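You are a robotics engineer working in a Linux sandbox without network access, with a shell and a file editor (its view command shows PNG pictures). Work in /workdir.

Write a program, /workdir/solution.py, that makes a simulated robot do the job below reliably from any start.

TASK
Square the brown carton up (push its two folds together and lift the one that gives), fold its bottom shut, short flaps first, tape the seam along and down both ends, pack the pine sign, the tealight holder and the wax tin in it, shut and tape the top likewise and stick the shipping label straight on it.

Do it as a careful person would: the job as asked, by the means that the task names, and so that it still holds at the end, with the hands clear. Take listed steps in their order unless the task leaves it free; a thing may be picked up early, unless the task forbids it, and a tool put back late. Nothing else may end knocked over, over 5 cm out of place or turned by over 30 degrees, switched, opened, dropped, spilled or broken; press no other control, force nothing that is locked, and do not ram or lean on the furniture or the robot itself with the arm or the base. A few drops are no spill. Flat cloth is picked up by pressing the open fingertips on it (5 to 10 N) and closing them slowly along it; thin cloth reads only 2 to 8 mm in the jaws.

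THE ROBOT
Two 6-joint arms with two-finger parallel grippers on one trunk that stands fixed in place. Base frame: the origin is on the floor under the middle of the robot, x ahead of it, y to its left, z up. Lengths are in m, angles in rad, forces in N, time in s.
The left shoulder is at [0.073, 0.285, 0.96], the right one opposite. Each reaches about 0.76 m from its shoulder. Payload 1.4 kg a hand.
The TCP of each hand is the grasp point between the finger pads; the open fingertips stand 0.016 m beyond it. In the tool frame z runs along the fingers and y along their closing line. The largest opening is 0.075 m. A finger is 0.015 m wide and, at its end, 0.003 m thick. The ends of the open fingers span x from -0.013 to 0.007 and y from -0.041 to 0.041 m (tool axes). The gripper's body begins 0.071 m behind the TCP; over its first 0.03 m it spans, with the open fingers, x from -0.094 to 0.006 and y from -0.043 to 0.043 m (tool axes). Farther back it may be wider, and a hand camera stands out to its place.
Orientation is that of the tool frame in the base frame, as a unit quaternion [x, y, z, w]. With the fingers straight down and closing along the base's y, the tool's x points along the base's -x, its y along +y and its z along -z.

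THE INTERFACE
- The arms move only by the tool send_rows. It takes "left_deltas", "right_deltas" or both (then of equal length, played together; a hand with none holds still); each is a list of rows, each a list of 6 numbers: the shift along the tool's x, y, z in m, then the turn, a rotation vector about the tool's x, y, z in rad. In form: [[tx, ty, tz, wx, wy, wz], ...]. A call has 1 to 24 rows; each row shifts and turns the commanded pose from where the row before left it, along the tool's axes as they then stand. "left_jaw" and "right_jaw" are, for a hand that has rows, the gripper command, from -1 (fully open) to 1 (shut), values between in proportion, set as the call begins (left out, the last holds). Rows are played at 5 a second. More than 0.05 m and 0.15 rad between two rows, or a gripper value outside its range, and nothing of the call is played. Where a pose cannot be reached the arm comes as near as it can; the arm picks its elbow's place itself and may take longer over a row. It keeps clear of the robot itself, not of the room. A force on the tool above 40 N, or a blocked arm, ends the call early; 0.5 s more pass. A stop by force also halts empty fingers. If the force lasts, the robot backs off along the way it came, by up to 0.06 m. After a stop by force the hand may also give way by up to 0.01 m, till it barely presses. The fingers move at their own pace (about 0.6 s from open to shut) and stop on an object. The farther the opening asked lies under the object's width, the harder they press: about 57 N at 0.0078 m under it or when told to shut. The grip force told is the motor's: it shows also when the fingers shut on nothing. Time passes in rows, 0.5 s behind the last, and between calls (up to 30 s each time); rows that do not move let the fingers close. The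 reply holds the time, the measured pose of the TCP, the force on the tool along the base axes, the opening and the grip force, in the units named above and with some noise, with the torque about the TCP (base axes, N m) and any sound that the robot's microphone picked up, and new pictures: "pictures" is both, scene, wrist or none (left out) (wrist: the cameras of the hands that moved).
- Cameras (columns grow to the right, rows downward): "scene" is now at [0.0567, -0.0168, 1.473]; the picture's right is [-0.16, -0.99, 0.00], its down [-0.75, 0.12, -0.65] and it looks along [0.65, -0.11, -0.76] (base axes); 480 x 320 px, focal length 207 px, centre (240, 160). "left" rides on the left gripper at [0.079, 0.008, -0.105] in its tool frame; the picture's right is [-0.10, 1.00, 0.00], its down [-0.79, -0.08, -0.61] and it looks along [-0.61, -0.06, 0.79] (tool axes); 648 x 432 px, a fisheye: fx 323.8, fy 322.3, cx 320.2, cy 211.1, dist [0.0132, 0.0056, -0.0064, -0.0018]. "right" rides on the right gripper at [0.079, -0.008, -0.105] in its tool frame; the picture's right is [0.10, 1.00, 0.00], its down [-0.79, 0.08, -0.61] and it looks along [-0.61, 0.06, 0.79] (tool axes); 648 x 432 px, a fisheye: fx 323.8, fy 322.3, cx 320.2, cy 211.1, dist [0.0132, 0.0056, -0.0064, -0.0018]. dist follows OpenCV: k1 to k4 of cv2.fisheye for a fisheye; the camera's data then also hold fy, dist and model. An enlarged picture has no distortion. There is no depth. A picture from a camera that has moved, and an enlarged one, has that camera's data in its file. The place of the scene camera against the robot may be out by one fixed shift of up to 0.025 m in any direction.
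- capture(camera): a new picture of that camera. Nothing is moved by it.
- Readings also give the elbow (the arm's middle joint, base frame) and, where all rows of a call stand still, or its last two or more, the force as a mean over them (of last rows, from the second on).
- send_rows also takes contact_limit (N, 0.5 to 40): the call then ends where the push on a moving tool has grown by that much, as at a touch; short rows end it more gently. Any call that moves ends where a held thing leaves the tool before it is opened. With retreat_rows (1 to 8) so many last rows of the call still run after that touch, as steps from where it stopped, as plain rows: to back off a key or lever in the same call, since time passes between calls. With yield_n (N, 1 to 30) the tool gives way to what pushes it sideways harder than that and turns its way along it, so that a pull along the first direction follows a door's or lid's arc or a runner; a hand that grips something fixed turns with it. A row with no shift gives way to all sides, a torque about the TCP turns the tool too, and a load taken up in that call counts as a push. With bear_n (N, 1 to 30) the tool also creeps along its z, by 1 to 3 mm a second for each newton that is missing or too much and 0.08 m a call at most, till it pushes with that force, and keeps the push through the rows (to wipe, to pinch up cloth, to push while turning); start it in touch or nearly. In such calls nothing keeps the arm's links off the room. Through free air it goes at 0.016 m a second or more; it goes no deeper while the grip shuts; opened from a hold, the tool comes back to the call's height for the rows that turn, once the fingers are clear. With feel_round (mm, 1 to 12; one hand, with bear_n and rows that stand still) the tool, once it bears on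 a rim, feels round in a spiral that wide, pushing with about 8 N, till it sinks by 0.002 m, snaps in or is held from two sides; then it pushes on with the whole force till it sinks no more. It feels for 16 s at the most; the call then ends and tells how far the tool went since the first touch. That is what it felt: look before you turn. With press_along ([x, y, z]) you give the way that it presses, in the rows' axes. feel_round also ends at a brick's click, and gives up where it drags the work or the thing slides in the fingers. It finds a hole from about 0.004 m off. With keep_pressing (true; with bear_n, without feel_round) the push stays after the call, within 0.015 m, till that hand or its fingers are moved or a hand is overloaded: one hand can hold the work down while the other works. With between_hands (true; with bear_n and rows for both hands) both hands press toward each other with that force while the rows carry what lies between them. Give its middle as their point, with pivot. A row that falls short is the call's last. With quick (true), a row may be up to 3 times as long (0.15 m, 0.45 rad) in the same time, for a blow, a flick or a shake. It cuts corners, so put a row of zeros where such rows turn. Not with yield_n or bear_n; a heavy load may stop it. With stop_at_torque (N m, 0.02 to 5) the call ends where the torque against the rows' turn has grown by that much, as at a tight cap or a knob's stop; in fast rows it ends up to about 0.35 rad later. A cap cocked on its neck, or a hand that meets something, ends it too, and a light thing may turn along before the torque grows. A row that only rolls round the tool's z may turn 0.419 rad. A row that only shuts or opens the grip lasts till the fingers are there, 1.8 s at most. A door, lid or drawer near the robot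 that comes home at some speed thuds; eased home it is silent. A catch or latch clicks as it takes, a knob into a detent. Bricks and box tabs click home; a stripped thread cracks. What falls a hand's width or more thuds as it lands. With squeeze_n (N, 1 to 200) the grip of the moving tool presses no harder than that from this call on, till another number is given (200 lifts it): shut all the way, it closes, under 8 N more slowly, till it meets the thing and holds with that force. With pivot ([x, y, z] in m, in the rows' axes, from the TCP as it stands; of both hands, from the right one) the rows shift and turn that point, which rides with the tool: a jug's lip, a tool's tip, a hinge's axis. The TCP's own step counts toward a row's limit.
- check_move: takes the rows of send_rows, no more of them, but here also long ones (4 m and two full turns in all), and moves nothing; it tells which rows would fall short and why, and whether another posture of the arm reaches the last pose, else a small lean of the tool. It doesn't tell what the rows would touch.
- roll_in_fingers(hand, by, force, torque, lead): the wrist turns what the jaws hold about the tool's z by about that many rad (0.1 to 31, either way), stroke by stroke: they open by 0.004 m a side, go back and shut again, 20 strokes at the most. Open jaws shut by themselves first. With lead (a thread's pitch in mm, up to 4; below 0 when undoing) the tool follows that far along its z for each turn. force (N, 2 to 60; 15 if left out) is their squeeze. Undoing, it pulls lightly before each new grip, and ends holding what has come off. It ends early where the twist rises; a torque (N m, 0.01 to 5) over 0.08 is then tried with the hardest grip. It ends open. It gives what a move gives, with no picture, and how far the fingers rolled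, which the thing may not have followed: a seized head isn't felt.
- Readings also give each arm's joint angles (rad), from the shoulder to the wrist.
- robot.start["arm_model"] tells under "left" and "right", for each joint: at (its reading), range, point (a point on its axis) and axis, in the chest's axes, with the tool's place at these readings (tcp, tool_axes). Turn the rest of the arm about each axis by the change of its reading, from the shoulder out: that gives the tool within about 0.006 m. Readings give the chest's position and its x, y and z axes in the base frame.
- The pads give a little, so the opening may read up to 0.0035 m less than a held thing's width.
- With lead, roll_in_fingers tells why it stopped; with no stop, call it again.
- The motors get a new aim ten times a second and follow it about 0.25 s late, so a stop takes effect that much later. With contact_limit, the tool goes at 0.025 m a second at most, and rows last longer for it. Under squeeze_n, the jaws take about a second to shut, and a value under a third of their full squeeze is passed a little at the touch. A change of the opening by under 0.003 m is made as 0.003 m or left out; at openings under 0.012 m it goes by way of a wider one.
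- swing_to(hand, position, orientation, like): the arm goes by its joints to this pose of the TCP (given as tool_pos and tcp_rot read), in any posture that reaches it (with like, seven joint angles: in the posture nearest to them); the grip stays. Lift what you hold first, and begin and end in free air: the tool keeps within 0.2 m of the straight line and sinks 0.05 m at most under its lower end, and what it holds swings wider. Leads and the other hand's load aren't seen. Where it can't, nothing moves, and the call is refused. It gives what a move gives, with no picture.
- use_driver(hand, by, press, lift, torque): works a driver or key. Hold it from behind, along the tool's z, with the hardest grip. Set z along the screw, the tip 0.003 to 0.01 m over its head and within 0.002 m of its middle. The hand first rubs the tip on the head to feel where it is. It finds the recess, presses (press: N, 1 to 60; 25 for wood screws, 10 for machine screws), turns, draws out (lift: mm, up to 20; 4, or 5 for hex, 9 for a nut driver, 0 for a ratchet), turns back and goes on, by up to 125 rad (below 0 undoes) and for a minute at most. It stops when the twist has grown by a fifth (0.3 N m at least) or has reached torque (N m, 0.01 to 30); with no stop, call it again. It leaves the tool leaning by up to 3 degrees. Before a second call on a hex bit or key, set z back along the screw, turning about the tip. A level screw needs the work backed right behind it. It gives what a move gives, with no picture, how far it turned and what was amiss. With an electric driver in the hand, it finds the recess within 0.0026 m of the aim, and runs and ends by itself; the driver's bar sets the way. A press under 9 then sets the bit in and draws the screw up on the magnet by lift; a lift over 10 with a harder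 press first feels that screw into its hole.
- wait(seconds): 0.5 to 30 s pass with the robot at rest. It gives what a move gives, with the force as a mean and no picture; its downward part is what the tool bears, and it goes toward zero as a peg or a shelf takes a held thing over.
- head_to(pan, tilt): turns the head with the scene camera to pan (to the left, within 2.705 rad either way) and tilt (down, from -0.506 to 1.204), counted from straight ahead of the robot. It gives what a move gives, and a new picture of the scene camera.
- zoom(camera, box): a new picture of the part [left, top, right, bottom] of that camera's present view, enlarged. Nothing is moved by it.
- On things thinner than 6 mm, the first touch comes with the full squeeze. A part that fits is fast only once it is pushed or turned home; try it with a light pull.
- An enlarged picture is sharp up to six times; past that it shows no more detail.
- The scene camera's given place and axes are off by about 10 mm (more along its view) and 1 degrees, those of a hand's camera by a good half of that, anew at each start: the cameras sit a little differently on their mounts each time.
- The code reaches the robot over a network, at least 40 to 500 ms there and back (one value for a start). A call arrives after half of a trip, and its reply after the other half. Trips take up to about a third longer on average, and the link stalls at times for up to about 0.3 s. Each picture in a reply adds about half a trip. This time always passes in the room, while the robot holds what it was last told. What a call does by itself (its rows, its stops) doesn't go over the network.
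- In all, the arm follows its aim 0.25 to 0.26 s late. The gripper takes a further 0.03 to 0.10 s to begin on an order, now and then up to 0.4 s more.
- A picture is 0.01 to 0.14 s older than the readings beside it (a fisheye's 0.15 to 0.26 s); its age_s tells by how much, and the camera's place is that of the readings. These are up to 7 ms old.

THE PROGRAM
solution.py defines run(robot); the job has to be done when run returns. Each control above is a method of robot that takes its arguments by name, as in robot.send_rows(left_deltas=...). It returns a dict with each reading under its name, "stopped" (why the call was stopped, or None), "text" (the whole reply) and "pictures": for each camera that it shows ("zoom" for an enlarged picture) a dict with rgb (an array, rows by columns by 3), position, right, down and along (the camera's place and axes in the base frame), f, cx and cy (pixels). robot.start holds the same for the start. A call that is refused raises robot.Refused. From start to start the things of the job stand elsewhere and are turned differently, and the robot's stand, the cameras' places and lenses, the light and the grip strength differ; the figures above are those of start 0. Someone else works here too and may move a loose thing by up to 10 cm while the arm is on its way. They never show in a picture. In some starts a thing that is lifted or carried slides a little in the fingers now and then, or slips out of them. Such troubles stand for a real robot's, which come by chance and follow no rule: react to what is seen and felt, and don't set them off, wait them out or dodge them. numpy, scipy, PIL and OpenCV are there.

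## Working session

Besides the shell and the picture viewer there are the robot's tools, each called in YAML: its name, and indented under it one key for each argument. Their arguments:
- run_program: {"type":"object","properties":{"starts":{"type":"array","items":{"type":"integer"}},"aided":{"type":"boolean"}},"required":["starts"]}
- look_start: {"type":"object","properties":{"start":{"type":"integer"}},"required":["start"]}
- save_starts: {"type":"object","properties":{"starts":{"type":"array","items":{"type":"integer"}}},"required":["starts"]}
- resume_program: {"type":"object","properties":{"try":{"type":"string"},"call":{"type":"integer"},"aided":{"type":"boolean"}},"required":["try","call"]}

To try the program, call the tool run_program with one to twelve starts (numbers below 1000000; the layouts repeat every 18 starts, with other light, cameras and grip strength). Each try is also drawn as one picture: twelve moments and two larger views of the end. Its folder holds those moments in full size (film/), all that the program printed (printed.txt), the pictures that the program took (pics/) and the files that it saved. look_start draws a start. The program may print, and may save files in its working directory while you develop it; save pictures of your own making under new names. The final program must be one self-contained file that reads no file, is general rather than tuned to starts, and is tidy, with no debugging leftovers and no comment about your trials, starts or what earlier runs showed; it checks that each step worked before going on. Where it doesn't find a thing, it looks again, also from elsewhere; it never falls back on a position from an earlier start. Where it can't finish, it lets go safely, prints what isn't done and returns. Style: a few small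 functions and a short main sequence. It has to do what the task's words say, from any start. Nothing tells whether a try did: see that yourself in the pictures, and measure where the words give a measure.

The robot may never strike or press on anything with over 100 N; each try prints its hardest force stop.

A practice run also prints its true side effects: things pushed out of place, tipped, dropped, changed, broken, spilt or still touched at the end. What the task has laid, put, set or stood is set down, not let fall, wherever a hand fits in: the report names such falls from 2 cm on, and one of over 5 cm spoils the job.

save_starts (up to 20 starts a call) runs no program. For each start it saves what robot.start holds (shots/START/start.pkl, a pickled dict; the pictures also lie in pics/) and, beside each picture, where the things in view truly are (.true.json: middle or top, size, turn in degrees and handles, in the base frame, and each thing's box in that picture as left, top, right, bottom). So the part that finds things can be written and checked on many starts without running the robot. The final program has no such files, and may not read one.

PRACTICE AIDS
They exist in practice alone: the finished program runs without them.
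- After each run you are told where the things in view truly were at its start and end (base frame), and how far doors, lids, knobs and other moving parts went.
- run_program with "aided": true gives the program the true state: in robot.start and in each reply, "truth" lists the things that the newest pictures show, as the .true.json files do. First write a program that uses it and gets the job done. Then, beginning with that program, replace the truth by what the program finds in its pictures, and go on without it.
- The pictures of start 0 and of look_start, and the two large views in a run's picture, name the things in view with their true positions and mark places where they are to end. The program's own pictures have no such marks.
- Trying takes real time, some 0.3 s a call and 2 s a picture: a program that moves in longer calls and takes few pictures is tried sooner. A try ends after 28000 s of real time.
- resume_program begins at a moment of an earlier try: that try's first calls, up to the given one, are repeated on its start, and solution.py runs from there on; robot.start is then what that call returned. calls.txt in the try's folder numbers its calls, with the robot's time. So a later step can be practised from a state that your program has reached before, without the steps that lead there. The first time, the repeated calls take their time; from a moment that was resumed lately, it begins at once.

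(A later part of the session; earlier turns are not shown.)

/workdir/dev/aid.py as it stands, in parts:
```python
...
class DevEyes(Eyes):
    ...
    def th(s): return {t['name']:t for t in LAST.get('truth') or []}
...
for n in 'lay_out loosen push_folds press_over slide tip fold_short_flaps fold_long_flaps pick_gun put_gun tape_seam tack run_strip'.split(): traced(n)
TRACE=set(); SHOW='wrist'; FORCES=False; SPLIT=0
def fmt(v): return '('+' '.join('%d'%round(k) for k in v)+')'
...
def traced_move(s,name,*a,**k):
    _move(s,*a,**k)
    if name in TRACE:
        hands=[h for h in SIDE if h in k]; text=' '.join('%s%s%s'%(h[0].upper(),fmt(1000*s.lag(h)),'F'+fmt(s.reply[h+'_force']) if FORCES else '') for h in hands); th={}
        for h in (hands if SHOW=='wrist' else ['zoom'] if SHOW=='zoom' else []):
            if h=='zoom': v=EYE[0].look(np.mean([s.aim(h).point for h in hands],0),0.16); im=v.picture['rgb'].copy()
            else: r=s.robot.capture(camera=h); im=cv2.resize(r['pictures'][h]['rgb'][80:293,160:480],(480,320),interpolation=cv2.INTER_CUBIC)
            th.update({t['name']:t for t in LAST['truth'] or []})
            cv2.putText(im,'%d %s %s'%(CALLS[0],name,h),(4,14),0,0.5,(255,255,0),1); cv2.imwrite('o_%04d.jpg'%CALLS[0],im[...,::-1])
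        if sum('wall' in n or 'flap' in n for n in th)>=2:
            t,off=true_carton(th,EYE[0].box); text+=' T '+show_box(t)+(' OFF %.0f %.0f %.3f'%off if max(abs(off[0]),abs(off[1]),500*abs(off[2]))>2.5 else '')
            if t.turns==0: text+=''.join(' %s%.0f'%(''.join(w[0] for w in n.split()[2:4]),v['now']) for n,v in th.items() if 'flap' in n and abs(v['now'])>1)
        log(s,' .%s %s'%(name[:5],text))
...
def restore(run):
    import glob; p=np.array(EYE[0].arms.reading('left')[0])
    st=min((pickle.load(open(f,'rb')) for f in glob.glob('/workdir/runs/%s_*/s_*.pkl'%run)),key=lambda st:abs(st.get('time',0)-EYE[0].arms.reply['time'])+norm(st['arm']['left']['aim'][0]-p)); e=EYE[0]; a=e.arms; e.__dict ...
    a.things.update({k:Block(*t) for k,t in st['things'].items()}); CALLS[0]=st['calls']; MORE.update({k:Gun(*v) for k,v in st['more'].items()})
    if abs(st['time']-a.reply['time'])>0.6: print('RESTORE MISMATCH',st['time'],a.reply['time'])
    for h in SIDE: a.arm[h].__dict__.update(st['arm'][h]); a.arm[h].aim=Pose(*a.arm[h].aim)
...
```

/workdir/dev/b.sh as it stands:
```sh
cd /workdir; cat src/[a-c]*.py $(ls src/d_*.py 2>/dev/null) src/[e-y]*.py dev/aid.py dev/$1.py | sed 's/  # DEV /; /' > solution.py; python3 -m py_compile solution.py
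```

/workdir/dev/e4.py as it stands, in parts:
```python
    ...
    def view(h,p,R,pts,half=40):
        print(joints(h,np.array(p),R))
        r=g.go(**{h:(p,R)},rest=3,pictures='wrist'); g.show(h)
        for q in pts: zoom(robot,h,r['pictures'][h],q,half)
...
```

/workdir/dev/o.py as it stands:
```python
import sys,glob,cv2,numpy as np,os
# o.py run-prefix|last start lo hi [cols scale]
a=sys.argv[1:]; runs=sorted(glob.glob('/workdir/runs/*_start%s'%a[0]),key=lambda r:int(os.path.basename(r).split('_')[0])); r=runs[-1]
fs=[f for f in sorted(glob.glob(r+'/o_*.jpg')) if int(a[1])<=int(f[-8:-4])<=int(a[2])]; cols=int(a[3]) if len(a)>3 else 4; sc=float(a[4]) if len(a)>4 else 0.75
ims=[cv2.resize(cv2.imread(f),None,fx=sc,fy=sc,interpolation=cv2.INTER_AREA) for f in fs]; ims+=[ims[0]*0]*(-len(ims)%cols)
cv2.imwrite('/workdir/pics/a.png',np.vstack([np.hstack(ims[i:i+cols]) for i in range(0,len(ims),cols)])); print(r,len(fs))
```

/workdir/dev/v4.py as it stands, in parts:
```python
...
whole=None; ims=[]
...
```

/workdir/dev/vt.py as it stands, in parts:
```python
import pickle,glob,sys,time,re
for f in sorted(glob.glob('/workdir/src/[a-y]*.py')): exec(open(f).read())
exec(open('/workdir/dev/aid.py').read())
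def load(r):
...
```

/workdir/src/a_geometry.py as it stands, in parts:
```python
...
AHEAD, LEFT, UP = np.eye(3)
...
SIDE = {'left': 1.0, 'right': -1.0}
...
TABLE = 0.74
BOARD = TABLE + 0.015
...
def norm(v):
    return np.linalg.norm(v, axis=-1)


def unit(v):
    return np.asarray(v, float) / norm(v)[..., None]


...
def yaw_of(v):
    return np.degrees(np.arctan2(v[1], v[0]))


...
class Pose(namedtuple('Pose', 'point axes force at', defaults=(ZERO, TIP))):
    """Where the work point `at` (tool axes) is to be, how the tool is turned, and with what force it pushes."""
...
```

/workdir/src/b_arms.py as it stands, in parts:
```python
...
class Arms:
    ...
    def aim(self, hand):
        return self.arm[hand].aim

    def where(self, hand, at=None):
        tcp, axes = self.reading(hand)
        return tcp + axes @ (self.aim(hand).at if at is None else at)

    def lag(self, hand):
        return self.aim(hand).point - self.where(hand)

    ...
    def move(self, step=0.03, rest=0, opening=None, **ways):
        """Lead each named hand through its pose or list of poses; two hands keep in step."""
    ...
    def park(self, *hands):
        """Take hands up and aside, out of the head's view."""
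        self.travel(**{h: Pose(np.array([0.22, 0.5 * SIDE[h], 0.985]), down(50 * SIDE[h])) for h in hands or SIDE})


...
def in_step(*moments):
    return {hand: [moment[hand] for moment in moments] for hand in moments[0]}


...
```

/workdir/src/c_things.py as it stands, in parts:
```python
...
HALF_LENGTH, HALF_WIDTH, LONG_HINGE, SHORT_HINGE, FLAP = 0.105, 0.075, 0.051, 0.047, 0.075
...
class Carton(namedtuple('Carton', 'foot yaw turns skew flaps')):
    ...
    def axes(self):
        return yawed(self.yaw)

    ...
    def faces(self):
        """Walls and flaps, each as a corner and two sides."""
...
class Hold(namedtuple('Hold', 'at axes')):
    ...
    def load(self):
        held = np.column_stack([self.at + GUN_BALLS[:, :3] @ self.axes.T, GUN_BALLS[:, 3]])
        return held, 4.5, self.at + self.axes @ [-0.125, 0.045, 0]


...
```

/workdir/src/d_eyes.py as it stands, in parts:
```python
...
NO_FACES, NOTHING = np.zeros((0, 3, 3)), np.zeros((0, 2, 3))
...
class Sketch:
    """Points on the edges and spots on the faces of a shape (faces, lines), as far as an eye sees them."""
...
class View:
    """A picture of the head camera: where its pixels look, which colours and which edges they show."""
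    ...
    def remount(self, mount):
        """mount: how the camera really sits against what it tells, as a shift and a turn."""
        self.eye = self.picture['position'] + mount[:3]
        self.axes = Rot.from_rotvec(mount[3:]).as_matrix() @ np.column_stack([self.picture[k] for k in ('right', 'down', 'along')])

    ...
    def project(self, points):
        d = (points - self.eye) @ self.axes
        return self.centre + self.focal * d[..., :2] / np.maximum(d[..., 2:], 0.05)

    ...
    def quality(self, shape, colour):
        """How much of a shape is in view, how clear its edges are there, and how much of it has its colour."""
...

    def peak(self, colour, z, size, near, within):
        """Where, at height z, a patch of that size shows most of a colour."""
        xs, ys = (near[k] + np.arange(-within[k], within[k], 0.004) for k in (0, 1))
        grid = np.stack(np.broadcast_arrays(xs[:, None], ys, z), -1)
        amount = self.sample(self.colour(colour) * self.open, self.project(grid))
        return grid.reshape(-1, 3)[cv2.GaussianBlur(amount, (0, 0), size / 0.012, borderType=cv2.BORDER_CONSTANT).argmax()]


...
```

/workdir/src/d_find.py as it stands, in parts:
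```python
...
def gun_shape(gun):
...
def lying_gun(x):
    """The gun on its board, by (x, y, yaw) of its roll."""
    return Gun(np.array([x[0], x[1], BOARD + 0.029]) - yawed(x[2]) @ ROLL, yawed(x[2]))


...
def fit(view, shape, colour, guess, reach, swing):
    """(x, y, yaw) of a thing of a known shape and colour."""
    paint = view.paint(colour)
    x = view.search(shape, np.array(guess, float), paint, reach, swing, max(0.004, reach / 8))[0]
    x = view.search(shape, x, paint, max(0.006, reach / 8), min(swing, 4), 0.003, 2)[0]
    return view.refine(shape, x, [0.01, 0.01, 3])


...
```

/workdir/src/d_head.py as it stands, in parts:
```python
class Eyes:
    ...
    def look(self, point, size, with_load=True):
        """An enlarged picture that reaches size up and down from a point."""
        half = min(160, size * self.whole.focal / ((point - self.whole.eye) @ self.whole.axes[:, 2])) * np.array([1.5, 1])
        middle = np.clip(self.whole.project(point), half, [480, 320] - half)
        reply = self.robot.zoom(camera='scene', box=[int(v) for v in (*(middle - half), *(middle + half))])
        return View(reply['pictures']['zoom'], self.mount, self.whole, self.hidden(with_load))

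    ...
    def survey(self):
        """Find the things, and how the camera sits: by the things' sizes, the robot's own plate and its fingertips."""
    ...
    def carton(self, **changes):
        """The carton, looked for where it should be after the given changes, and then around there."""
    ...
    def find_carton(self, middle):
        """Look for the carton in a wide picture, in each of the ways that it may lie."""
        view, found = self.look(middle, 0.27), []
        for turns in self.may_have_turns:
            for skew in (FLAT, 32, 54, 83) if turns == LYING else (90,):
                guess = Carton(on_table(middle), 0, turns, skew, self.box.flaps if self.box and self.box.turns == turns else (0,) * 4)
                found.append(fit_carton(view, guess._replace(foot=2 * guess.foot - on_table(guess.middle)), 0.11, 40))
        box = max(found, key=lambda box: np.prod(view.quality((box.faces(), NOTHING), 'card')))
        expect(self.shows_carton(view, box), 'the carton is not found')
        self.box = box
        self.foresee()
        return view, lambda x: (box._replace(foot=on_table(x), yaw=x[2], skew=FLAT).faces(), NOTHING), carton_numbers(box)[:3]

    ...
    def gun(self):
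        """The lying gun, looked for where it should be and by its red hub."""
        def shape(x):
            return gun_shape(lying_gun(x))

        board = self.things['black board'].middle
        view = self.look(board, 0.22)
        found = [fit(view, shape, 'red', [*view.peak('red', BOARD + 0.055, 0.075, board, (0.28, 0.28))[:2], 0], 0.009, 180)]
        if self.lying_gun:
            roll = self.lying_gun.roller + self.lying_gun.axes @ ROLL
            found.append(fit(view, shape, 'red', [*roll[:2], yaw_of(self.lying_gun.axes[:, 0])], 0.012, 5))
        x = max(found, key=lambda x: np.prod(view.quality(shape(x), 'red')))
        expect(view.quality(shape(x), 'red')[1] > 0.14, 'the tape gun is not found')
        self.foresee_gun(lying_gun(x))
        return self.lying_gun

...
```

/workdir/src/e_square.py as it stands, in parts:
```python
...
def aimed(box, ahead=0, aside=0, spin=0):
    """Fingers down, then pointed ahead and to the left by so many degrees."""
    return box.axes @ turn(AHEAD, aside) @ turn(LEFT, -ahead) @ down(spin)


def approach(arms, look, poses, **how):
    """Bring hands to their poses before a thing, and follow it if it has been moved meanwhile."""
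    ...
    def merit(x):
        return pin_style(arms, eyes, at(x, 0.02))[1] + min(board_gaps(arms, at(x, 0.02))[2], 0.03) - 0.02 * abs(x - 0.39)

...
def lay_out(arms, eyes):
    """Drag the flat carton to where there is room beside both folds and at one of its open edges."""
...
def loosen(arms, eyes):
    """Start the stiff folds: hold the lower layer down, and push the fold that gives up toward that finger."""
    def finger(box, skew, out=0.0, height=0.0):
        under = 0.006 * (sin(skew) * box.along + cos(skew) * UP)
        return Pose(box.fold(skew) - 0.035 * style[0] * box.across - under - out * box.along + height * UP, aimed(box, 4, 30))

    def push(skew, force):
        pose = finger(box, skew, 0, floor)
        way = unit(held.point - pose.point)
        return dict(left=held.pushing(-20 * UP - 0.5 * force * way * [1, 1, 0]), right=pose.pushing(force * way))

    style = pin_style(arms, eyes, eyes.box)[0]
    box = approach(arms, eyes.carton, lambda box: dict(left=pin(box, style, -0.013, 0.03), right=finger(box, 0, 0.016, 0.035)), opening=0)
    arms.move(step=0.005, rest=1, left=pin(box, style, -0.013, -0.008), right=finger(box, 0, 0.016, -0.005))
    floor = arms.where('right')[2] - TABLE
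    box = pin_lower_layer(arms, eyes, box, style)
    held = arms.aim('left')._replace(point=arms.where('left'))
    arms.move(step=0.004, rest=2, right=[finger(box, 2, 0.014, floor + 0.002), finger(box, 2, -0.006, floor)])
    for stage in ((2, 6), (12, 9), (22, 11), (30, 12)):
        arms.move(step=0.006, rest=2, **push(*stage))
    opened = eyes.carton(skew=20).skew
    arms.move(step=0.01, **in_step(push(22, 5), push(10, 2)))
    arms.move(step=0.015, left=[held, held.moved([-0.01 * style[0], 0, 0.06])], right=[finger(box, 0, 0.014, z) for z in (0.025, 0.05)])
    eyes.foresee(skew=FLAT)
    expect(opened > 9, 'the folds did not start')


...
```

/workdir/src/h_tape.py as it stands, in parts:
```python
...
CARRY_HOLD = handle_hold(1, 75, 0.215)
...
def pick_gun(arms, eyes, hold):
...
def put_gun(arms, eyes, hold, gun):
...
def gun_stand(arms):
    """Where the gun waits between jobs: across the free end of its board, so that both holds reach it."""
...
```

View /workdir/pics/a.png

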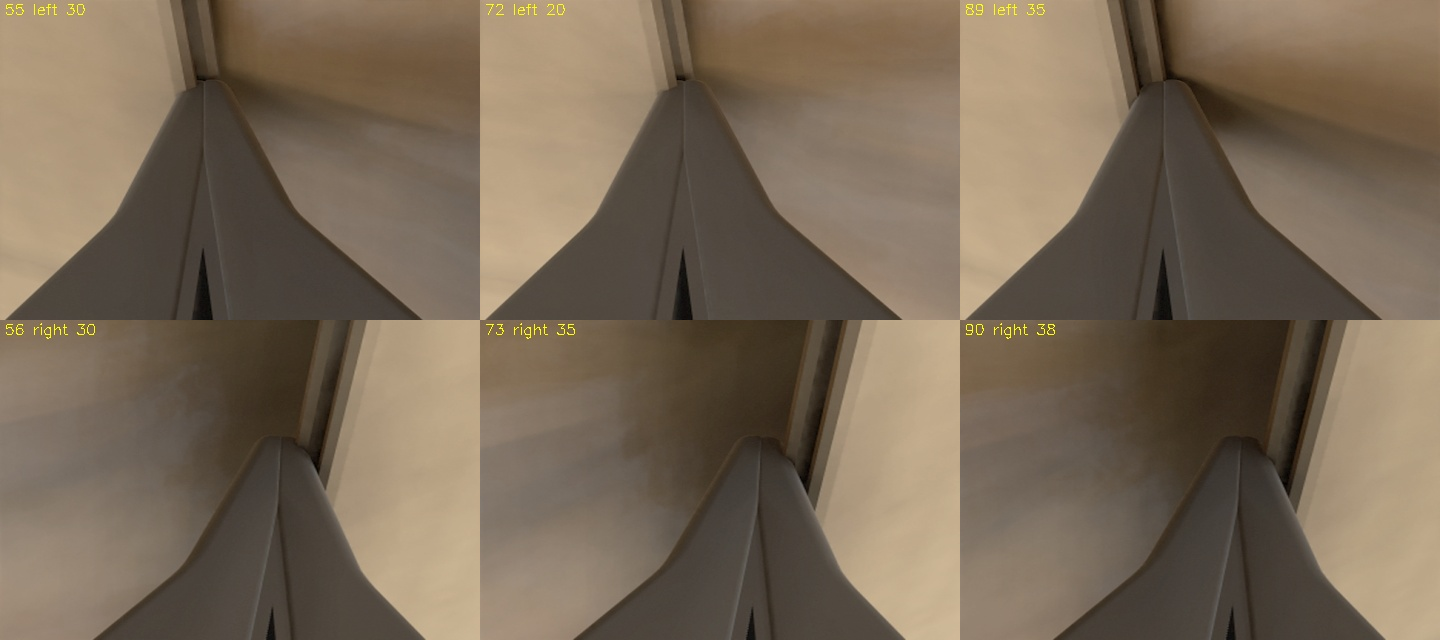

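```bash
cd /workdir; cat > dev/m2.py <<'E'
def true_skew(eyes):
    eyes.look(eyes.box.middle,0.19); th=eyes.th()
    return ([th[n]['now'] for n in ('brown carton left wall','brown carton right wall') if n in th]+[180-th[n]['now'] for n in ('brown carton back wall',) if n in th]+[-1])[0]
def try_push(arms,eyes,tl,tr,ahead,lift=0.014):
    def hands(box,force=0.0,out=0.0,lh=0.0,rh=0.0,pl=0.0,pr=0.0):
        A,C=box.foot+HALF_LENGTH*box.along,box.foot-0.255*box.along; way=unit(C+rh*UP-A)
        return dict(left=Pose(A+(0.003+out)*box.along+(floor['left']+lh)*UP,aimed(box,ahead,-tl),force*way-pl*UP),
                    right=Pose(C-(0.003+out)*box.along+(floor['right']+rh)*UP,aimed(box,ahead,tr),-force*way-pr*UP))
    floor=dict.fromkeys(SIDE,0.0); eyes.carton(); lay_out(arms,eyes)
    box=approach(arms,eyes.carton,lambda box:hands(box,0,0.012,0.03,0.03),opening=0)
    arms.move(step=0.005,rest=1,**hands(box,0,0.012,-0.006,-0.006))
    floor={h:arms.where(h)[2]-TABLE for h in SIDE}
    arms.move(step=0.005,rest=1,**in_step(hands(box,0,0.012,0.003,0.003),hands(box,0,-0.001,0.001,0.001),hands(box,0,-0.001,0,0,2,2),hands(box,9,0,0,0,4,3),hands(box,9,0,0,lift,4,0)))
    for F in (12,17,22,27):
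        arms.move(step=0.006,rest=2,**hands(box,F,0,0,lift,2+0.25*F,0)); a=true_skew(eyes)
        if a>2.8 or max(norm(arms.lag(h)) for h in SIDE)>0.035: break
    out='%d/%d:%s(%d,%d)'%(tl,tr,'F%d a%.0f'%(F,a) if a>2.8 else 'slip%d'%F if max(norm(arms.lag(h)) for h in SIDE)>0.035 else '-',*[1000*(arms.where(h)[2]-TABLE-floor[h]) for h in SIDE])
    arms.move(step=0.01,**in_step(hands(box,6,0,0,lift,3),hands(box,4,0,0,0.002,2),hands(box,0,0.025,0.003,0.003),hands(box,0,0.025,0.03,0.03)))
    return out
def main(arms,eyes):
    global log
    arms.park(); eyes.survey(); stand=gun_stand(arms); eyes.gun()
    log=lambda *a:None
    pick_gun(arms,eyes,CARRY_HOLD); put_gun(arms,eyes,CARRY_HOLD,stand); arms.park('left'); eyes.gun()
    for tl in (15,28,36,44):
        print(' '.join(try_push(arms,eyes,tl,tr,np.interp(eyes.box.foot[0],[0.35,0.47],[5,20])) for tr in (28,36,43,50)))
E
sh dev/b.sh m2
```

```text
(no output)
```

run_program:
  starts: [1,4,14]
  aided: true

```text
start 1: the program ran to its end; ended at 35 s after 24 calls; force stops 0; side effects: none; picture: runs/086_start1/film.png
truly, at the start (base frame, m): pine sign middle [0.591, -0.479, 0.764], turned -143.0 degrees; brown carton inside top [0.385, 0.045, 0.818], turned -90.0 degrees; tealight holder middle [0.481, -0.409, 0.775], turned -149.0 degrees; wax tin middle [0.562, -0.354, 0.769], turned -145.0 degrees; shipping label middle [0.505, 0.407, 0.83], turned -90.0 degrees; brown carton left bottom flap middle [0.345, 0.075, 0.748], turned to 0.0 degrees (shut 90.0, open 0.0); brown carton front bottom flap middle [0.341, 0.045, 0.742], turned to 0.0 degrees (shut 90.0, open 0.0); brown carton left wall middle [0.43, 0.075, 0.748], turned to 2.0 degrees (shut 90.0, open 0.0);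 red tape gun middle [0.434, 0.267, 0.784], turned 0.0 degrees; brown carton left top flap middle [0.515, 0.075, 0.748], turned to 0.0 degrees (shut 90.0, open 0.0); brown carton back bottom flap middle [0.341, -0.105, 0.751], turned to 0.0 degrees (shut 90.0, open 0.0); brown carton front top flap middle [0.519, 0.045, 0.742], turned to 0.0 degrees (shut 90.0, open 0.0); brown carton back wall middle [0.43, -0.105, 0.751], turned to 178.0 degrees (shut 90.0, open 0.0); brown carton right bottom flap middle [0.345, -0.135, 0.744], turned to -0.0 degrees (shut 90.0, open 0.0); black work board middle [0.44, 0.335, 0.747], turned -90.0 degrees; brown carton right wall middle [0.43, -0.135, 0.744], turned to 2.0 degrees (shut 90.0, open 0.0)
truly, at the end (base frame, m): pine sign middle [0.591, -0.479, 0.764], turned -143.0 degrees; brown carton inside top [0.385, 0.045, 0.818], turned -90.0 degrees; tealight holder middle [0.481, -0.409, 0.775], turned -149.0 degrees; wax tin middle [0.562, -0.354, 0.769], turned -145.0 degrees; shipping label middle [0.505, 0.407, 0.83], turned -90.0 degrees; red tape gun middle [0.434, 0.267, 0.784], turned 0.0 degrees; black work board middle [0.44, 0.335, 0.747], turned -90.0 degrees; brown carton left bottom flap middle [0.345, 0.075, 0.748], turned to 0.0 degrees (shut 90.0, open 0.0); brown carton left wall middle [0.43, 0.075, 0.748], turned to 2.0 degrees (shut 90.0, open 0.0); brown carton front bottom flap middle [0.341, 0.045, 0.742], turned to 0.0 degrees (shut 90.0, open 0.0); label feeder middle [0.531, 0.407, 0.792], turned -90.0 degrees; brown carton left top flap middle [0.515, 0.075, 0.748], turned to 0.0 degrees (shut 90.0, open 0.0); brown carton front top flap middle [0.519, 0.045, 0.742], turned to 0.0 degrees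 (shut 90.0, open 0.0); brown carton back bottom flap middle [0.341, -0.105, 0.751], turned to 0.0 degrees (shut 90.0, open 0.0); brown carton back wall middle [0.43, -0.105, 0.751], turned to 178.0 degrees (shut 90.0, open 0.0); brown carton right bottom flap middle [0.345, -0.135, 0.744], turned to -0.0 degrees (shut 90.0, open 0.0)
truly, parts that move: brown carton left bottom flap turns from 90 (shut) to 0 (open) degrees: 0 at the start, 0 to 0 on the way, 0 at the end; brown carton front bottom flap turns from 90 (shut) to 0 (open) degrees: 0 at the start, 0 to 0 on the way, 0 at the end; brown carton left wall turns from 90 (shut) to 0 (open) degrees: 2 at the start, 2 to 2 on the way, 2 at the end; brown carton left top flap turns from 90 (shut) to 0 (open) degrees: 0 at the start, 0 to 0 on the way, 0 at the end; brown carton back bottom flap turns from 90 (shut) to 0 (open) degrees: 0 at the start, 0 to 0 on the way, 0 at the end; brown carton front top flap turns from 90 (shut) to 0 (open) degrees: 0 at the start, 0 to 0 on the way, 0 at the end; brown carton back wall turns from 90 (shut) to 0 (open) degrees: 178 at the start, 178 to 178 on the way, 178 at the end; brown carton right bottom flap turns from 90 (shut) to 0 (open) degrees: -0 at the start, -0 to -0 on the way, -0 at the end
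   6 #8 BOX 0 (0.423 0.033) y-0 a2 ?
  18 #13 tips [2. 6.]
  25 #19 BOX 0 (0.428 0.044) y-0 a2 ?

start 4: the program ran to its end; ended at 257 s after 146 calls; force stops 0; side effects: none; picture: runs/086_start4/film.png
truly, at the start (base frame, m): pine sign middle [0.517, -0.491, 0.764], turned -33.0 degrees; brown carton inside top [0.453, -0.12, 0.818], turned -94.0 degrees; tealight holder middle [0.49, -0.618, 0.775], turned -39.0 degrees; wax tin middle [0.409, -0.562, 0.769], turned -35.0 degrees; shipping label middle [0.588, 0.34, 0.83], turned -95.0 degrees; brown carton left bottom flap middle [0.415, -0.087, 0.748], turned to 0.0 degrees (shut 90.0, open 0.0); brown carton front bottom flap middle [0.409, -0.117, 0.742], turned to 0.0 degrees (shut 90.0, open 0.0); brown carton left wall middle [0.499, -0.093, 0.748], turned to 2.0 degrees (shut 90.0, open 0.0); brown carton back bottom flap middle [0.399, -0.266, 0.751], turned to 0.0 degrees (shut 90.0, open 0.0); red work board middle [0.477, -0.548, 0.747], turned -35.0 degrees; brown carton right bottom flap middle [0.4, -0.297, 0.744], turned to -0.0 degrees (shut 90.0, open 0.0); brown carton left top flap middle [0.584, -0.099, 0.748], turned to 0.0 degrees (shut 90.0, open 0.0); brown carton back wall middle [0.487, -0.272, 0.751], turned to 178.0 degrees (shut 90.0, open 0.0); red tape gun middle [0.504, 0.207, 0.784], turned -5.0 degrees; black work board middle [0.516, 0.274, 0.747], turned -95.0 degrees
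truly, at the end (base frame, m): pine sign middle [0.517, -0.491, 0.764], turned -33.0 degrees; tealight holder middle [0.49, -0.618, 0.775], turned -39.0 degrees; wax tin middle [0.409, -0.562, 0.769], turned -35.0 degrees; shipping label middle [0.588, 0.34, 0.83], turned -95.0 degrees; carton leaflet middle [0.745, -0.124, 0.873], turned -92.0 degrees; black work board middle [0.516, 0.274, 0.747], turned -95.0 degrees; red work board middle [0.477, -0.548, 0.747], turned -35.0 degrees; label feeder middle [0.614, 0.337, 0.792], turned -95.0 degrees; red tape gun middle [0.434, 0.409, 0.784], turned -77.0 degrees
truly, parts that move: brown carton left bottom flap turns from 90 (shut) to 0 (open) degrees: 0 at the start, 0 to 0 on the way, 0 at the end; brown carton front bottom flap turns from 90 (shut) to 0 (open) degrees: 0 at the start, 0 to 0.1 on the way, 0.1 at the end; brown carton left wall turns from 90 (shut) to 0 (open) degrees: 2 at the start, 2 to 2 on the way, 2 at the end; brown carton back bottom flap turns from 90 (shut) to 0 (open) degrees: 0 at the start, 0 to 0 on the way, 0 at the end; brown carton right bottom flap turns from 90 (shut) to 0 (open) degrees: -0 at the start, -0 to -0 on the way, 0 at the end; brown carton left top flap turns from 90 (shut) to 0 (open) degrees: 0 at the start, 0 to 0 on the way, 0 at the end; brown carton back wall turns from 90 (shut) to 0 (open) degrees: 178 at the start, 178 to 178 on the way, 178 at the end; brown carton back top flap turns from 90 (shut) to 0 (open) degrees: 0 at the start, 0 to 0 on the way, 0 at the end
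   6 #8 BOX 0 (0.491 -0.127) y-4 a2 ?
     #9 REACH left [ 0.44  -0.162  0.84 ] [-0.8  0.8  1.9 -0.7 -0.2 -2.1] [-0.03]
     #11 REACH left [ 0.44  -0.162  0.84 ] [-0.8  0.8  1.9 -0.7 -0.2 -2.1] [-0.03]
  22 #13 tips [4. 3.]
  31 #19 BOX 0 (0.500 -0.126) y-4 a2 ?
15/28:-(4,11) 15/36:-(4,9) 15/43:-(3,7) 15/50:-(3,7)
     #143 heard: thud, thud

start 14: the program ran to its end; ended at 170 s after 101 calls; force stops 1, the hardest at 40 N; side effects: order carton is still touched; picture: runs/086_start14/film.png
truly, at the start (base frame, m): pine sign middle [0.267, -0.421, 0.764], turned 57.0 degrees; brown carton inside top [0.285, -0.005, 0.818], turned -90.0 degrees; tealight holder middle [0.394, -0.45, 0.775], turned 51.0 degrees; wax tin middle [0.337, -0.53, 0.769], turned 55.0 degrees; shipping label middle [0.405, 0.357, 0.83], turned -90.0 degrees; brown carton left bottom flap middle [0.245, 0.025, 0.748], turned to 0.0 degrees (shut 90.0, open 0.0); brown carton left wall middle [0.33, 0.025, 0.748], turned to 2.0 degrees (shut 90.0, open 0.0); brown carton front bottom flap middle [0.241, -0.005, 0.742], turned to 0.0 degrees (shut 90.0, open 0.0); brown carton left top flap middle [0.415, 0.025, 0.748], turned to 0.0 degrees (shut 90.0, open 0.0); brown carton front top flap middle [0.419, -0.005, 0.742], turned to 0.0 degrees (shut 90.0, open 0.0); brown carton right bottom flap middle [0.245, -0.185, 0.744], turned to -0.0 degrees (shut 90.0, open 0.0); brown carton back bottom flap middle [0.241, -0.155, 0.751], turned to 0.0 degrees (shut 90.0, open 0.0); red tape gun middle [0.333, 0.217, 0.784], turned 0.0 degrees; brown carton back wall middle [0.33, -0.155, 0.751], turned to 178.0 degrees (shut 90.0, open 0.0); red work board middle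 [0.324, -0.462, 0.747], turned 55.0 degrees; brown carton back top flap middle [0.419, -0.155, 0.751], turned to 0.0 degrees (shut 90.0, open 0.0)
truly, at the end (base frame, m): brown carton middle [0.334, 0.012, 0.742], turned -89.0 degrees; pine sign middle [0.267, -0.421, 0.764], turned 57.0 degrees; brown carton inside top [0.289, 0.011, 0.818], turned -89.0 degrees; tealight holder middle [0.394, -0.45, 0.775], turned 51.0 degrees; wax tin middle [0.337, -0.53, 0.769], turned 55.0 degrees; shipping label middle [0.405, 0.357, 0.83], turned -90.0 degrees; brown carton left wall middle [0.333, 0.042, 0.748], turned to 2.0 degrees (shut 90.0, open 0.0); brown carton right wall middle [0.337, -0.168, 0.744], turned to 2.0 degrees (shut 90.0, open 0.0); brown carton left top flap middle [0.418, 0.043, 0.748], turned to 0.0 degrees (shut 90.0, open 0.0); brown carton right bottom flap middle [0.252, -0.17, 0.744], turned to -0.1 degrees (shut 90.0, open 0.0); brown carton back wall middle [0.336, -0.138, 0.751], turned to 178.0 degrees (shut 90.0, open 0.0); brown carton left bottom flap middle [0.248, 0.04, 0.748], turned to 0.0 degrees (shut 90.0, open 0.0); brown carton front top flap middle [0.423, 0.013, 0.742], turned to 0.1 degrees (shut 90.0, open 0.0); brown carton back bottom flap middle [0.248, -0.14, 0.751], turned to 0.0 degrees (shut 90.0, open 0.0); brown carton front bottom flap middle [0.245, 0.01, 0.742], turned to 0.1 degrees (shut 90.0, open 0.0); brown carton back top flap middle [0.425, -0.137, 0.751], turned to 0.0 degrees (shut 90.0, open 0.0)
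truly, parts that move: brown carton left bottom flap turns from 90 (shut) to 0 (open) degrees: 0 at the start, 0 to 0 on the way, 0 at the end; brown carton left wall turns from 90 (shut) to 0 (open) degrees: 2 at the start, 2 to 2 on the way, 2 at the end; brown carton front bottom flap turns from 90 (shut) to 0 (open) degrees: 0 at the start, 0 to 0.1 on the way, 0.1 at the end; brown carton left top flap turns from 90 (shut) to 0 (open) degrees: 0 at the start, 0 to 0 on the way, 0 at the end; brown carton front top flap turns from 90 (shut) to 0 (open) degrees: 0 at the start, 0 to 0.1 on the way, 0.1 at the end; brown carton right bottom flap turns from 90 (shut) to 0 (open) degrees: -0 at the start, -0.1 to -0 on the way, -0.1 at the end; brown carton back bottom flap turns from 90 (shut) to 0 (open) degrees: 0 at the start, 0 to 0 on the way, 0 at the end; brown carton back wall turns from 90 (shut) to 0 (open) degrees: 178 at the start, 178 to 178 on the way, 178 at the end
   6 #8 BOX 0 (0.329 -0.002) y0 a1 ?
  21 #13 tips [-6. -5.]
  28 #19 BOX 0 (0.329 -0.007) y-0 a2 ?
15/28:-(3,15) 15/36:-(2,16) 15/43:-(2,15) 15/50:-(2,14)
```

```bash
cd /workdir; tail -5 runs/086_start1/calls.txt | cut -c1-200; python3 dev/o.py 1 20 24 3 0.9; cat runs/083_start4/printed.txt | tail -12
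```

```text
20 28.1 s zoom
21 28.3 s zoom
22 32.4 s send_rows
23 32.5 s zoom
24 35.3 s head_to
/workdir/runs/086_start1 3
  31 #19 BOX 0 (0.500 -0.126) y-4 a2 ?
site [ 0.441 -0.01 ] stand [0.406 0.252] -80 edge 0.298 flat [ 0.448 -0.01 ]
  31 #20 > pick_gun
  47 #26 > put_gun
  70 #35 gun err [ 6. -5.  0.] tilt 0
  70 #35 saved a
  70 #36 > lay_out
  89 #45 BOX 0 (0.450 -0.006) y-1 a2
  89 #45 > loosen
 109 #55 BOX 0 (0.456 -0.007) y-3 a2
 121 #61 BOX 0 (0.457 0.020) y-10 a7 TRUE 0 (0.462 0.021) y-10 a2
 126 #63 TROUBLE the folds did not start
```

View /workdir/pics/a.png

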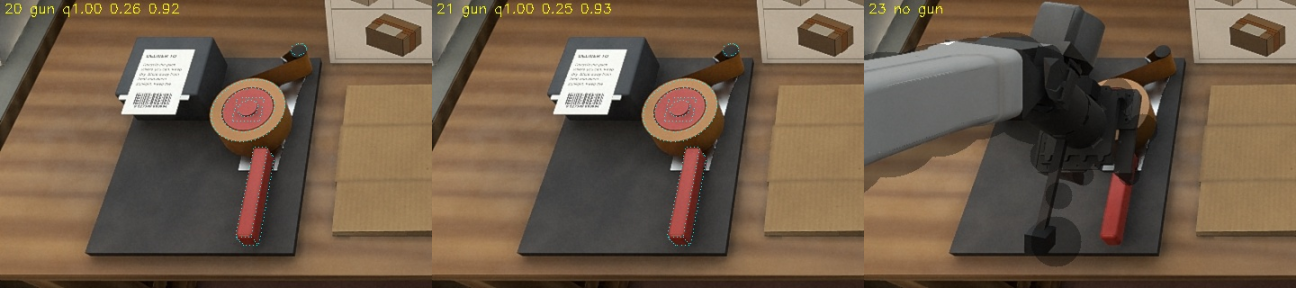

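```bash
cd /workdir; cat dev/v4.py; cat > dev/off.py <<'E'
# offline helpers: exec(open('dev/off.py').read())
import glob,pickle,sys
exec(''.join(open(f).read() for f in sorted(glob.glob('/workdir/src/[a-y]*.py'))+['/workdir/dev/aid.py']).replace('  # DEV ','; '))
def records(run):
    f=open(glob.glob('/workdir/runs/%s*/data.pkl'%run)[0],'rb'); whole=None
    while True:
        try: d=pickle.load(f)
        except EOFError: return
        if d['whole'] is not None: whole=View(d['whole'],d['mount'])
        whole.remount(d['mount']); d['pic']['rgb']=cv2.imdecode(d['pic']['rgb'],1); d['w']=whole
        d['view']=lambda d=d:View(d['pic'],d['mount'],d['w'],d['hidden']); d['th']={t['name']:t for t in d['truth'] or []}
        yield d
def drawn(v,text,*shapes):
    im=(v.picture['rgb']*(0.65+0.35*v.open)[...,None]).astype(np.uint8)
    for s in shapes:
        for u in v.project(Sketch(s,v.eye,0.005).points): cv2.circle(im,tuple(int(k) for k in np.round(u)),0,(0,255,255),-1)
    cv2.putText(im,text,(4,14),0,0.5,(255,255,0),1); return im[...,::-1]
def sheet(ims,cols=3,sc=1.0):
    ims=[cv2.resize(i,None,fx=sc,fy=sc,interpolation=cv2.INTER_AREA) for i in ims]; ims+=[ims[0]*0]*(-len(ims)%cols)
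    cv2.imwrite('/workdir/pics/a.png',np.vstack([np.hstack(ims[i:i+cols]) for i in range(0,len(ims),cols)]))
E
cat > /tmp/t.py <<'E'
exec(open('/workdir/dev/off.py').read())
shape=lambda x:gun_shape(lying_gun(x))
for d in records('086_start1'):
    if d['tag']!='gun' or d['call']<21: continue
    v=d['view'](); board=d['things']['black board'][0]
    a=fit(v,shape,'red',[*v.peak('red',BOARD+0.055,0.075,board,(0.28,0.28))[:2],0],0.009,180)
    if d['call']==21: prior=a
    b=fit(v,shape,'red',prior,0.012,5)
    print(d['call'],a,np.array(v.quality(shape(a),'red')),b,np.array(v.quality(shape(b),'red')),np.array(v.quality(shape(prior),'red')))
E
python3 /tmp/t.py
```

```text
# re-fit logged carton looks offline: v4.py run_dir lo hi
exec(open('/workdir/dev/vt.py').read())
import sys,glob
r=glob.glob('/workdir/runs/%s'%sys.argv[1])[0]; f=open(r+'/data.pkl','rb'); D=[]
while True:
    try: D.append(pickle.load(f))
    except EOFError: break
whole=None; ims=[]
for d in D:
    if d['whole'] is not None: whole=d['whole']
    if d['tag']!='carton' or not int(sys.argv[2])<=d['call']<=int(sys.argv[3]): continue
    pic=dict(d['pic']); pic['rgb']=cv2.imdecode(pic['rgb'],1); v=View(pic,d['mount'],View(whole,d['mount']),d['hidden']); g=Carton(*d['box']); t0=time.process_time(); b=fit_carton(v,g)
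    th={t['name']:t for t in d['truth'] or []}; n=sum('wall' in n or 'flap' in n for n in th)
    print(d['call'],show_box(b),'| T',show_box(true_carton(th,b)[0]) if n>=3 else '?','q%.2f %.2f %.2f'%v.quality((b.faces(),NOTHING),'card'),'t%.1f'%(time.process_time()-t0))
    ims.append(draw(v,(b.faces(),NOTHING),scale=1))
sheet(ims[:9],3)
21 [ 0.467  0.274 -0.113] [1.    0.249 0.926] [ 0.468  0.275 -0.139] [1.    0.243 0.931] [1.    0.249 0.926]
23 [  0.298   0.236 -87.932] [0.841 0.045 0.285] [ 0.471  0.26  -5.736] [0.514 0.136 0.72 ] [0.42  0.277 0.856]
```

```bash
cd /workdir; python3 - <<'E'
import re
s=open('src/d_head.py').read()
s=s.replace("""            found.append(fit(view, shape, 'red', [*roll[:2], yaw_of(self.lying_gun.axes[:, 0])], 0.012, 5))
        x = max(found, key=lambda x: np.prod(view.quality(shape(x), 'red')))
""","""            known = np.array([*roll[:2], yaw_of(self.lying_gun.axes[:, 0])])
            found += [known, fit(view, shape, 'red', known, 0.012, 5)]
        x = max(found, key=lambda x: view.merit(shape(x), 'red'))
""")
s=s.replace("key=lambda box: np.prod(view.quality((box.faces(), NOTHING), 'card')))","key=lambda box: view.merit((box.faces(), NOTHING), 'card'))")
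open('src/d_head.py','w').write(s)
s=open('src/d_eyes.py').read()
s=s.replace("""    def peak(self, colour""","""    def merit(self, shape, colour):
        shown, edges, coloured = self.quality(shape, colour)
        return min(shown, 0.4) * edges * (0.2 + coloured)

    def peak(self, colour""")
open('src/d_eyes.py','w').write(s)
s=open('dev/aid.py').read()
s=s.replace("""            else: r=s.robot.capture(camera=h); im=cv2.resize(r['pictures'][h]['rgb'][80:293,160:480],(480,320),interpolation=cv2.INTER_CUBIC)
""","""            else: r=s.robot.capture(camera=h); im=cv2.resize(r['pictures'][h]['rgb'][CROP],(480,320),interpolation=cv2.INTER_CUBIC); im=(255*(im/255)**0.7).astype(np.uint8)
""").replace("TRACE=set();","CROP=np.s_[80:293,160:480]; ONLY=None; TRACE=set();").replace("for h in (hands if SHOW=='wrist'","for h in ([h for h in hands if ONLY in (None,h)] if SHOW=='wrist'")
open('dev/aid.py','w').write(s)
E
cat > dev/m2.py <<'E'
TRACE={'loosen','pin_lower_layer'}; SHOW='wrist'; FORCES=True; ONLY='left'; CROP=np.s_[130:250,235:415]
def main(arms,eyes):
    restore('083'); loosen(arms,eyes)
E
sh dev/b.sh m2
```

```text
(no output)
```

resume_program:
  try: "083_start4"
  call: 45
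  aided: true

```text
start 4: the program ran to its end; ended at 128 s after 25 calls; force stops 1, the hardest at 40 N; side effects: none; picture: runs/087_start4/film.png
truly, at the start (base frame, m): pine sign middle [0.517, -0.491, 0.764], turned -33.0 degrees; brown carton inside top [0.453, -0.12, 0.818], turned -94.0 degrees; tealight holder middle [0.49, -0.618, 0.775], turned -39.0 degrees; wax tin middle [0.409, -0.562, 0.769], turned -35.0 degrees; shipping label middle [0.588, 0.34, 0.83], turned -95.0 degrees; brown carton left bottom flap middle [0.415, -0.087, 0.748], turned to 0.0 degrees (shut 90.0, open 0.0); brown carton front bottom flap middle [0.409, -0.117, 0.742], turned to 0.0 degrees (shut 90.0, open 0.0); brown carton left wall middle [0.499, -0.093, 0.748], turned to 2.0 degrees (shut 90.0, open 0.0); brown carton back bottom flap middle [0.399, -0.266, 0.751], turned to 0.0 degrees (shut 90.0, open 0.0); red work board middle [0.477, -0.548, 0.747], turned -35.0 degrees; brown carton right bottom flap middle [0.4, -0.297, 0.744], turned to -0.0 degrees (shut 90.0, open 0.0); brown carton left top flap middle [0.584, -0.099, 0.748], turned to 0.0 degrees (shut 90.0, open 0.0); brown carton back wall middle [0.487, -0.272, 0.751], turned to 178.0 degrees (shut 90.0, open 0.0); red tape gun middle [0.504, 0.207, 0.784], turned -5.0 degrees; black work board middle [0.516, 0.274, 0.747], turned -95.0 degrees
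truly, at the end (base frame, m): brown carton middle [0.462, 0.026, 0.749], turned -101.0 degrees; pine sign middle [0.517, -0.491, 0.764], turned -33.0 degrees; brown carton inside top [0.418, 0.03, 0.826], turned -101.0 degrees; shipping label middle [0.588, 0.34, 0.83], turned -95.0 degrees; brown carton front bottom flap middle [0.375, 0.042, 0.751], turned to 0.6 degrees (shut 90.0, open 0.0); brown carton left bottom flap middle [0.384, 0.071, 0.759], turned to -0.2 degrees (shut 90.0, open 0.0); brown carton right wall middle [0.429, -0.151, 0.743], turned to 2.6 degrees (shut 90.0, open 0.0); brown carton right bottom flap middle [0.345, -0.135, 0.743], turned to -0.1 degrees (shut 90.0, open 0.0); brown carton back bottom flap middle [0.347, -0.105, 0.752], turned to 0.1 degrees (shut 90.0, open 0.0); brown carton left wall middle [0.468, 0.055, 0.758], turned to 2.6 degrees (shut 90.0, open 0.0); brown carton back wall middle [0.434, -0.122, 0.752], turned to 177.4 degrees (shut 90.0, open 0.0); brown carton back top flap middle [0.521, -0.138, 0.751], turned to -0.0 degrees (shut 90.0, open 0.0); brown carton left top flap middle [0.551, 0.039, 0.758], turned to 0.0 degrees (shut 90.0, open 0.0); brown carton front top flap middle [0.549, 0.009, 0.749], turned to 0.4 degrees (shut 90.0, open 0.0); black work board middle [0.516, 0.274, 0.747], turned -95.0 degrees; red work board middle [0.477, -0.548, 0.747], turned -35.0 degrees
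truly, parts that move: brown carton left bottom flap turns from 90 (shut) to 0 (open) degrees: 0 at the start, -0.2 to 4.6 on the way, -0.2 at the end; brown carton front bottom flap turns from 90 (shut) to 0 (open) degrees: 0 at the start, -4 to 0.6 on the way, 0.6 at the end; brown carton left wall turns from 90 (shut) to 0 (open) degrees: 2 at the start, 2 to 9.6 on the way, 2.6 at the end; brown carton back bottom flap turns from 90 (shut) to 0 (open) degrees: 0 at the start, 0 to 0.1 on the way, 0.1 at the end; brown carton right bottom flap turns from 90 (shut) to 0 (open) degrees: -0 at the start, -0.1 to -0 on the way, -0.1 at the end; brown carton left top flap turns from 90 (shut) to 0 (open) degrees: 0 at the start, 0 to 0 on the way, 0 at the end; brown carton back wall turns from 90 (shut) to 0 (open) degrees: 178 at the start, 170.4 to 178 on the way, 177.4 at the end; brown carton back top flap turns from 90 (shut) to 0 (open) degrees: 0 at the start, 0 to 0 on the way, -0 at the end
  89 #45 > loosen
  89 #46 BOX 0 (0.450 -0.006) y-1 a2
  99 #50  .loose L(1 -2 -13)F(-2 1 13) R(1 0 -10)F(-1 0 8) T 0 (0.447 -0.003) y-1 a2
 101 #52  .pin_l L(0 -4 6)F(5 -5 -3) T 0 (0.447 -0.003) y-1 a2
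 103 #54  .pin_l L(-2 5 -2)F(-4 5 3) T 0 (0.447 -0.003) y-1 a2
 105 #56  .pin_l L(1 5 -1)F(-4 5 2) T 0 (0.447 -0.003) y-1 a2
 107 #58  .pin_l L(1 5 0)F(-6 5 2) T 0 (0.452 -0.004) y-2 a2
 111 #60  .pin_l L(4 5 1)F(-2 1 11) T 0 (0.452 -0.004) y-3 a2
 111 #61 BOX 0 (0.455 -0.007) y-3 a2
 115 #62  .loose R(3 5 2)F(7 -6 -1)
 117 #64  .loose L(2 3 1)F(-3 6 22) R(6 -6 -1)F(-7 -1 1) T 0 (0.452 -0.004) y-3 a2
 120 #66  .loose L(2 3 1)F(-1 5 22) R(7 -6 6)F(3 -8 -4) T 0 (0.452 -0.004) y-3 a10
 122 #68  .loose L(4 4 1)F(-3 9 22) R(8 -2 13)F(3 -10 -7) T 0 (0.449 -0.002) y-2 a10 OFF -9 0 0.025 lb5 fb-4
 124 #69 TROUBLE the arm was stopped: stopped in row 4 (left hand): the force on the tool passed its limit at 40 N (the readings are from after the stop); the commanded pose is now the measured one
```

```bash
cd /workdir; python3 - <<'E'
s=open('src/e_square.py').read()
s=s.replace("for stage in ((2, 6), (12, 9), (22, 11), (30, 12)):","for stage in ((2, 6), (9, 11), (14, 15), (19, 18), (25, 18)):")
s=s.replace("-20 * UP - 0.5 * force","-18 * UP - 0.6 * force")
open('src/e_square.py','w').write(s)
E
cat > dev/m2.py <<'E'
TRACE={'loosen'}; SHOW='wrist'; FORCES=True; CROP=np.s_[130:250,235:415]
def main(arms,eyes):
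    restore('083'); loosen(arms,eyes); eyes.carton()
E
sh dev/b.sh m2
```

```text
(no output)
```

resume_program:
  try: "083_start4"
  call: 45
  aided: true

```text
start 4: the program ran to its end; ended at 139 s after 38 calls; force stops 0; side effects: none; picture: runs/088_start4/film.png
truly, at the start (base frame, m): pine sign middle [0.517, -0.491, 0.764], turned -33.0 degrees; brown carton inside top [0.453, -0.12, 0.818], turned -94.0 degrees; tealight holder middle [0.49, -0.618, 0.775], turned -39.0 degrees; wax tin middle [0.409, -0.562, 0.769], turned -35.0 degrees; shipping label middle [0.588, 0.34, 0.83], turned -95.0 degrees; brown carton left bottom flap middle [0.415, -0.087, 0.748], turned to 0.0 degrees (shut 90.0, open 0.0); brown carton front bottom flap middle [0.409, -0.117, 0.742], turned to 0.0 degrees (shut 90.0, open 0.0); brown carton left wall middle [0.499, -0.093, 0.748], turned to 2.0 degrees (shut 90.0, open 0.0); brown carton back bottom flap middle [0.399, -0.266, 0.751], turned to 0.0 degrees (shut 90.0, open 0.0); red work board middle [0.477, -0.548, 0.747], turned -35.0 degrees; brown carton right bottom flap middle [0.4, -0.297, 0.744], turned to -0.0 degrees (shut 90.0, open 0.0); brown carton left top flap middle [0.584, -0.099, 0.748], turned to 0.0 degrees (shut 90.0, open 0.0); brown carton back wall middle [0.487, -0.272, 0.751], turned to 178.0 degrees (shut 90.0, open 0.0); red tape gun middle [0.504, 0.207, 0.784], turned -5.0 degrees; black work board middle [0.516, 0.274, 0.747], turned -95.0 degrees
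truly, at the end (base frame, m): brown carton middle [0.452, -0.004, 0.742], turned -93.0 degrees; pine sign middle [0.517, -0.491, 0.764], turned -33.0 degrees; brown carton inside top [0.408, -0.002, 0.819], turned -93.0 degrees; shipping label middle [0.588, 0.34, 0.83], turned -95.0 degrees; brown carton left bottom flap middle [0.369, 0.031, 0.748], turned to 0.8 degrees (shut 90.0, open 0.0); brown carton front bottom flap middle [0.363, 0.001, 0.742], turned to -0.4 degrees (shut 90.0, open 0.0); brown carton right wall middle [0.443, -0.184, 0.745], turned to 2.1 degrees (shut 90.0, open 0.0); brown carton right bottom flap middle [0.358, -0.179, 0.745], turned to 0.0 degrees (shut 90.0, open 0.0); brown carton back wall middle [0.444, -0.154, 0.751], turned to 177.9 degrees (shut 90.0, open 0.0); brown carton back bottom flap middle [0.356, -0.149, 0.752], turned to 0.0 degrees (shut 90.0, open 0.0); brown carton left wall middle [0.454, 0.026, 0.749], turned to 2.1 degrees (shut 90.0, open 0.0); brown carton back top flap middle [0.533, -0.158, 0.751], turned to 0.0 degrees (shut 90.0, open 0.0); brown carton left top flap middle [0.539, 0.022, 0.748], turned to 0.0 degrees (shut 90.0, open 0.0); brown carton front top flap middle [0.541, -0.008, 0.742], turned to 0.1 degrees (shut 90.0, open 0.0); red work board middle [0.477, -0.548, 0.747], turned -35.0 degrees; black work board middle [0.516, 0.274, 0.747], turned -95.0 degrees
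truly, parts that move: brown carton left bottom flap turns from 90 (shut) to 0 (open) degrees: 0 at the start, 0 to 2.2 on the way, 0.8 at the end; brown carton front bottom flap turns from 90 (shut) to 0 (open) degrees: 0 at the start, -1.1 to 0.6 on the way, -0.4 at the end; brown carton left wall turns from 90 (shut) to 0 (open) degrees: 2 at the start, 2 to 16.5 on the way, 2.1 at the end; brown carton back bottom flap turns from 90 (shut) to 0 (open) degrees: 0 at the start, 0 to 0 on the way, 0 at the end; brown carton right bottom flap turns from 90 (shut) to 0 (open) degrees: -0 at the start, -0 to -0 on the way, 0 at the end; brown carton left top flap turns from 90 (shut) to 0 (open) degrees: 0 at the start, 0 to 0 on the way, 0 at the end; brown carton back wall turns from 90 (shut) to 0 (open) degrees: 178 at the start, 163.5 to 178 on the way, 177.9 at the end; brown carton back top flap turns from 90 (shut) to 0 (open) degrees: 0 at the start, 0 to 0 on the way, 0 at the end
  89 #45 > loosen
  89 #46 BOX 0 (0.450 -0.006) y-1 a2
  99 #51  .loose L(0 -1 -13)F(-2 1 13) R(1 0 -10)F(1 -1 7) T 0 (0.447 -0.003) y-1 a2
 109 #57 BOX 0 (0.455 -0.007) y-3 a2
 113 #59  .loose R(3 5 2)F(6 -7 -1) T 0 (0.452 -0.004) y-3 a2
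 116 #62  .loose L(2 3 1)F(-4 8 21) R(6 -6 -1)F(-5 -3 1) T 0 (0.452 -0.004) y-3 a2
 119 #65  .loose L(1 4 0)F(-2 8 21) R(7 -7 5)F(2 -10 -6) T 0 (0.452 -0.004) y-3 a7
 121 #68  .loose L(1 4 0)F(-4 11 20) R(7 -8 3)F(4 -12 -5) T 0 (0.452 -0.004) y-3 a13
 124 #71  .loose L(0 5 0)F(-6 15 21) R(8 -7 8)F(3 -16 -5) T 0 (0.452 -0.004) y-3 a16
 127 #74  .loose L(1 5 0)F(-4 13 19) R(10 -3 15)F(5 -16 -6) T 0 (0.451 -0.004) y-3 a17 OFF -2 -0 0.006 lb2 fb-1
 127 #75 BOX 0 (0.454 -0.009) y-3 a22 TRUE 0 (0.451 -0.004) y-3 a17
 131 #78  .loose L(2 2 1)F(-4 5 21) R(7 -3 0)F(1 1 2) T 0 (0.452 -0.004) y-3 a10 lb1
 134 #81  .loose L(24 -20 37)F(4 -2 -4) R(4 0 6)F(-1 1 -5) T 0 (0.452 -0.004) y-3 a2
 134 #82 BOX 0 (0.455 -0.007) y-3 a2
```

```bash
cd /workdir; python3 - <<'E'
s=open('src/e_square.py').read()
s=s.replace("for stage in ((2, 6), (9, 11), (14, 15), (19, 18), (25, 18)):","for stage in ((2, 6), (10, 11), (17, 14), (24, 15), (31, 15)):")
s=s.replace("0.035 * style[0] * box.across","0.07 * style[0] * box.across")
s=s.replace("held = arms.aim('left')._replace(point=arms.where('left'))","held = Pose(arms.where('left'), arms.aim('left').axes)")
open('src/e_square.py','w').write(s)
E
cat > dev/m2.py <<'E'
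TRACE={'loosen'}; SHOW='wrist'; FORCES=True; CROP=np.s_[130:250,235:415]
def main(arms,eyes):
    restore('083'); loosen(arms,eyes); eyes.carton()
E
sh dev/b.sh m2
```

```text
(no output)
```

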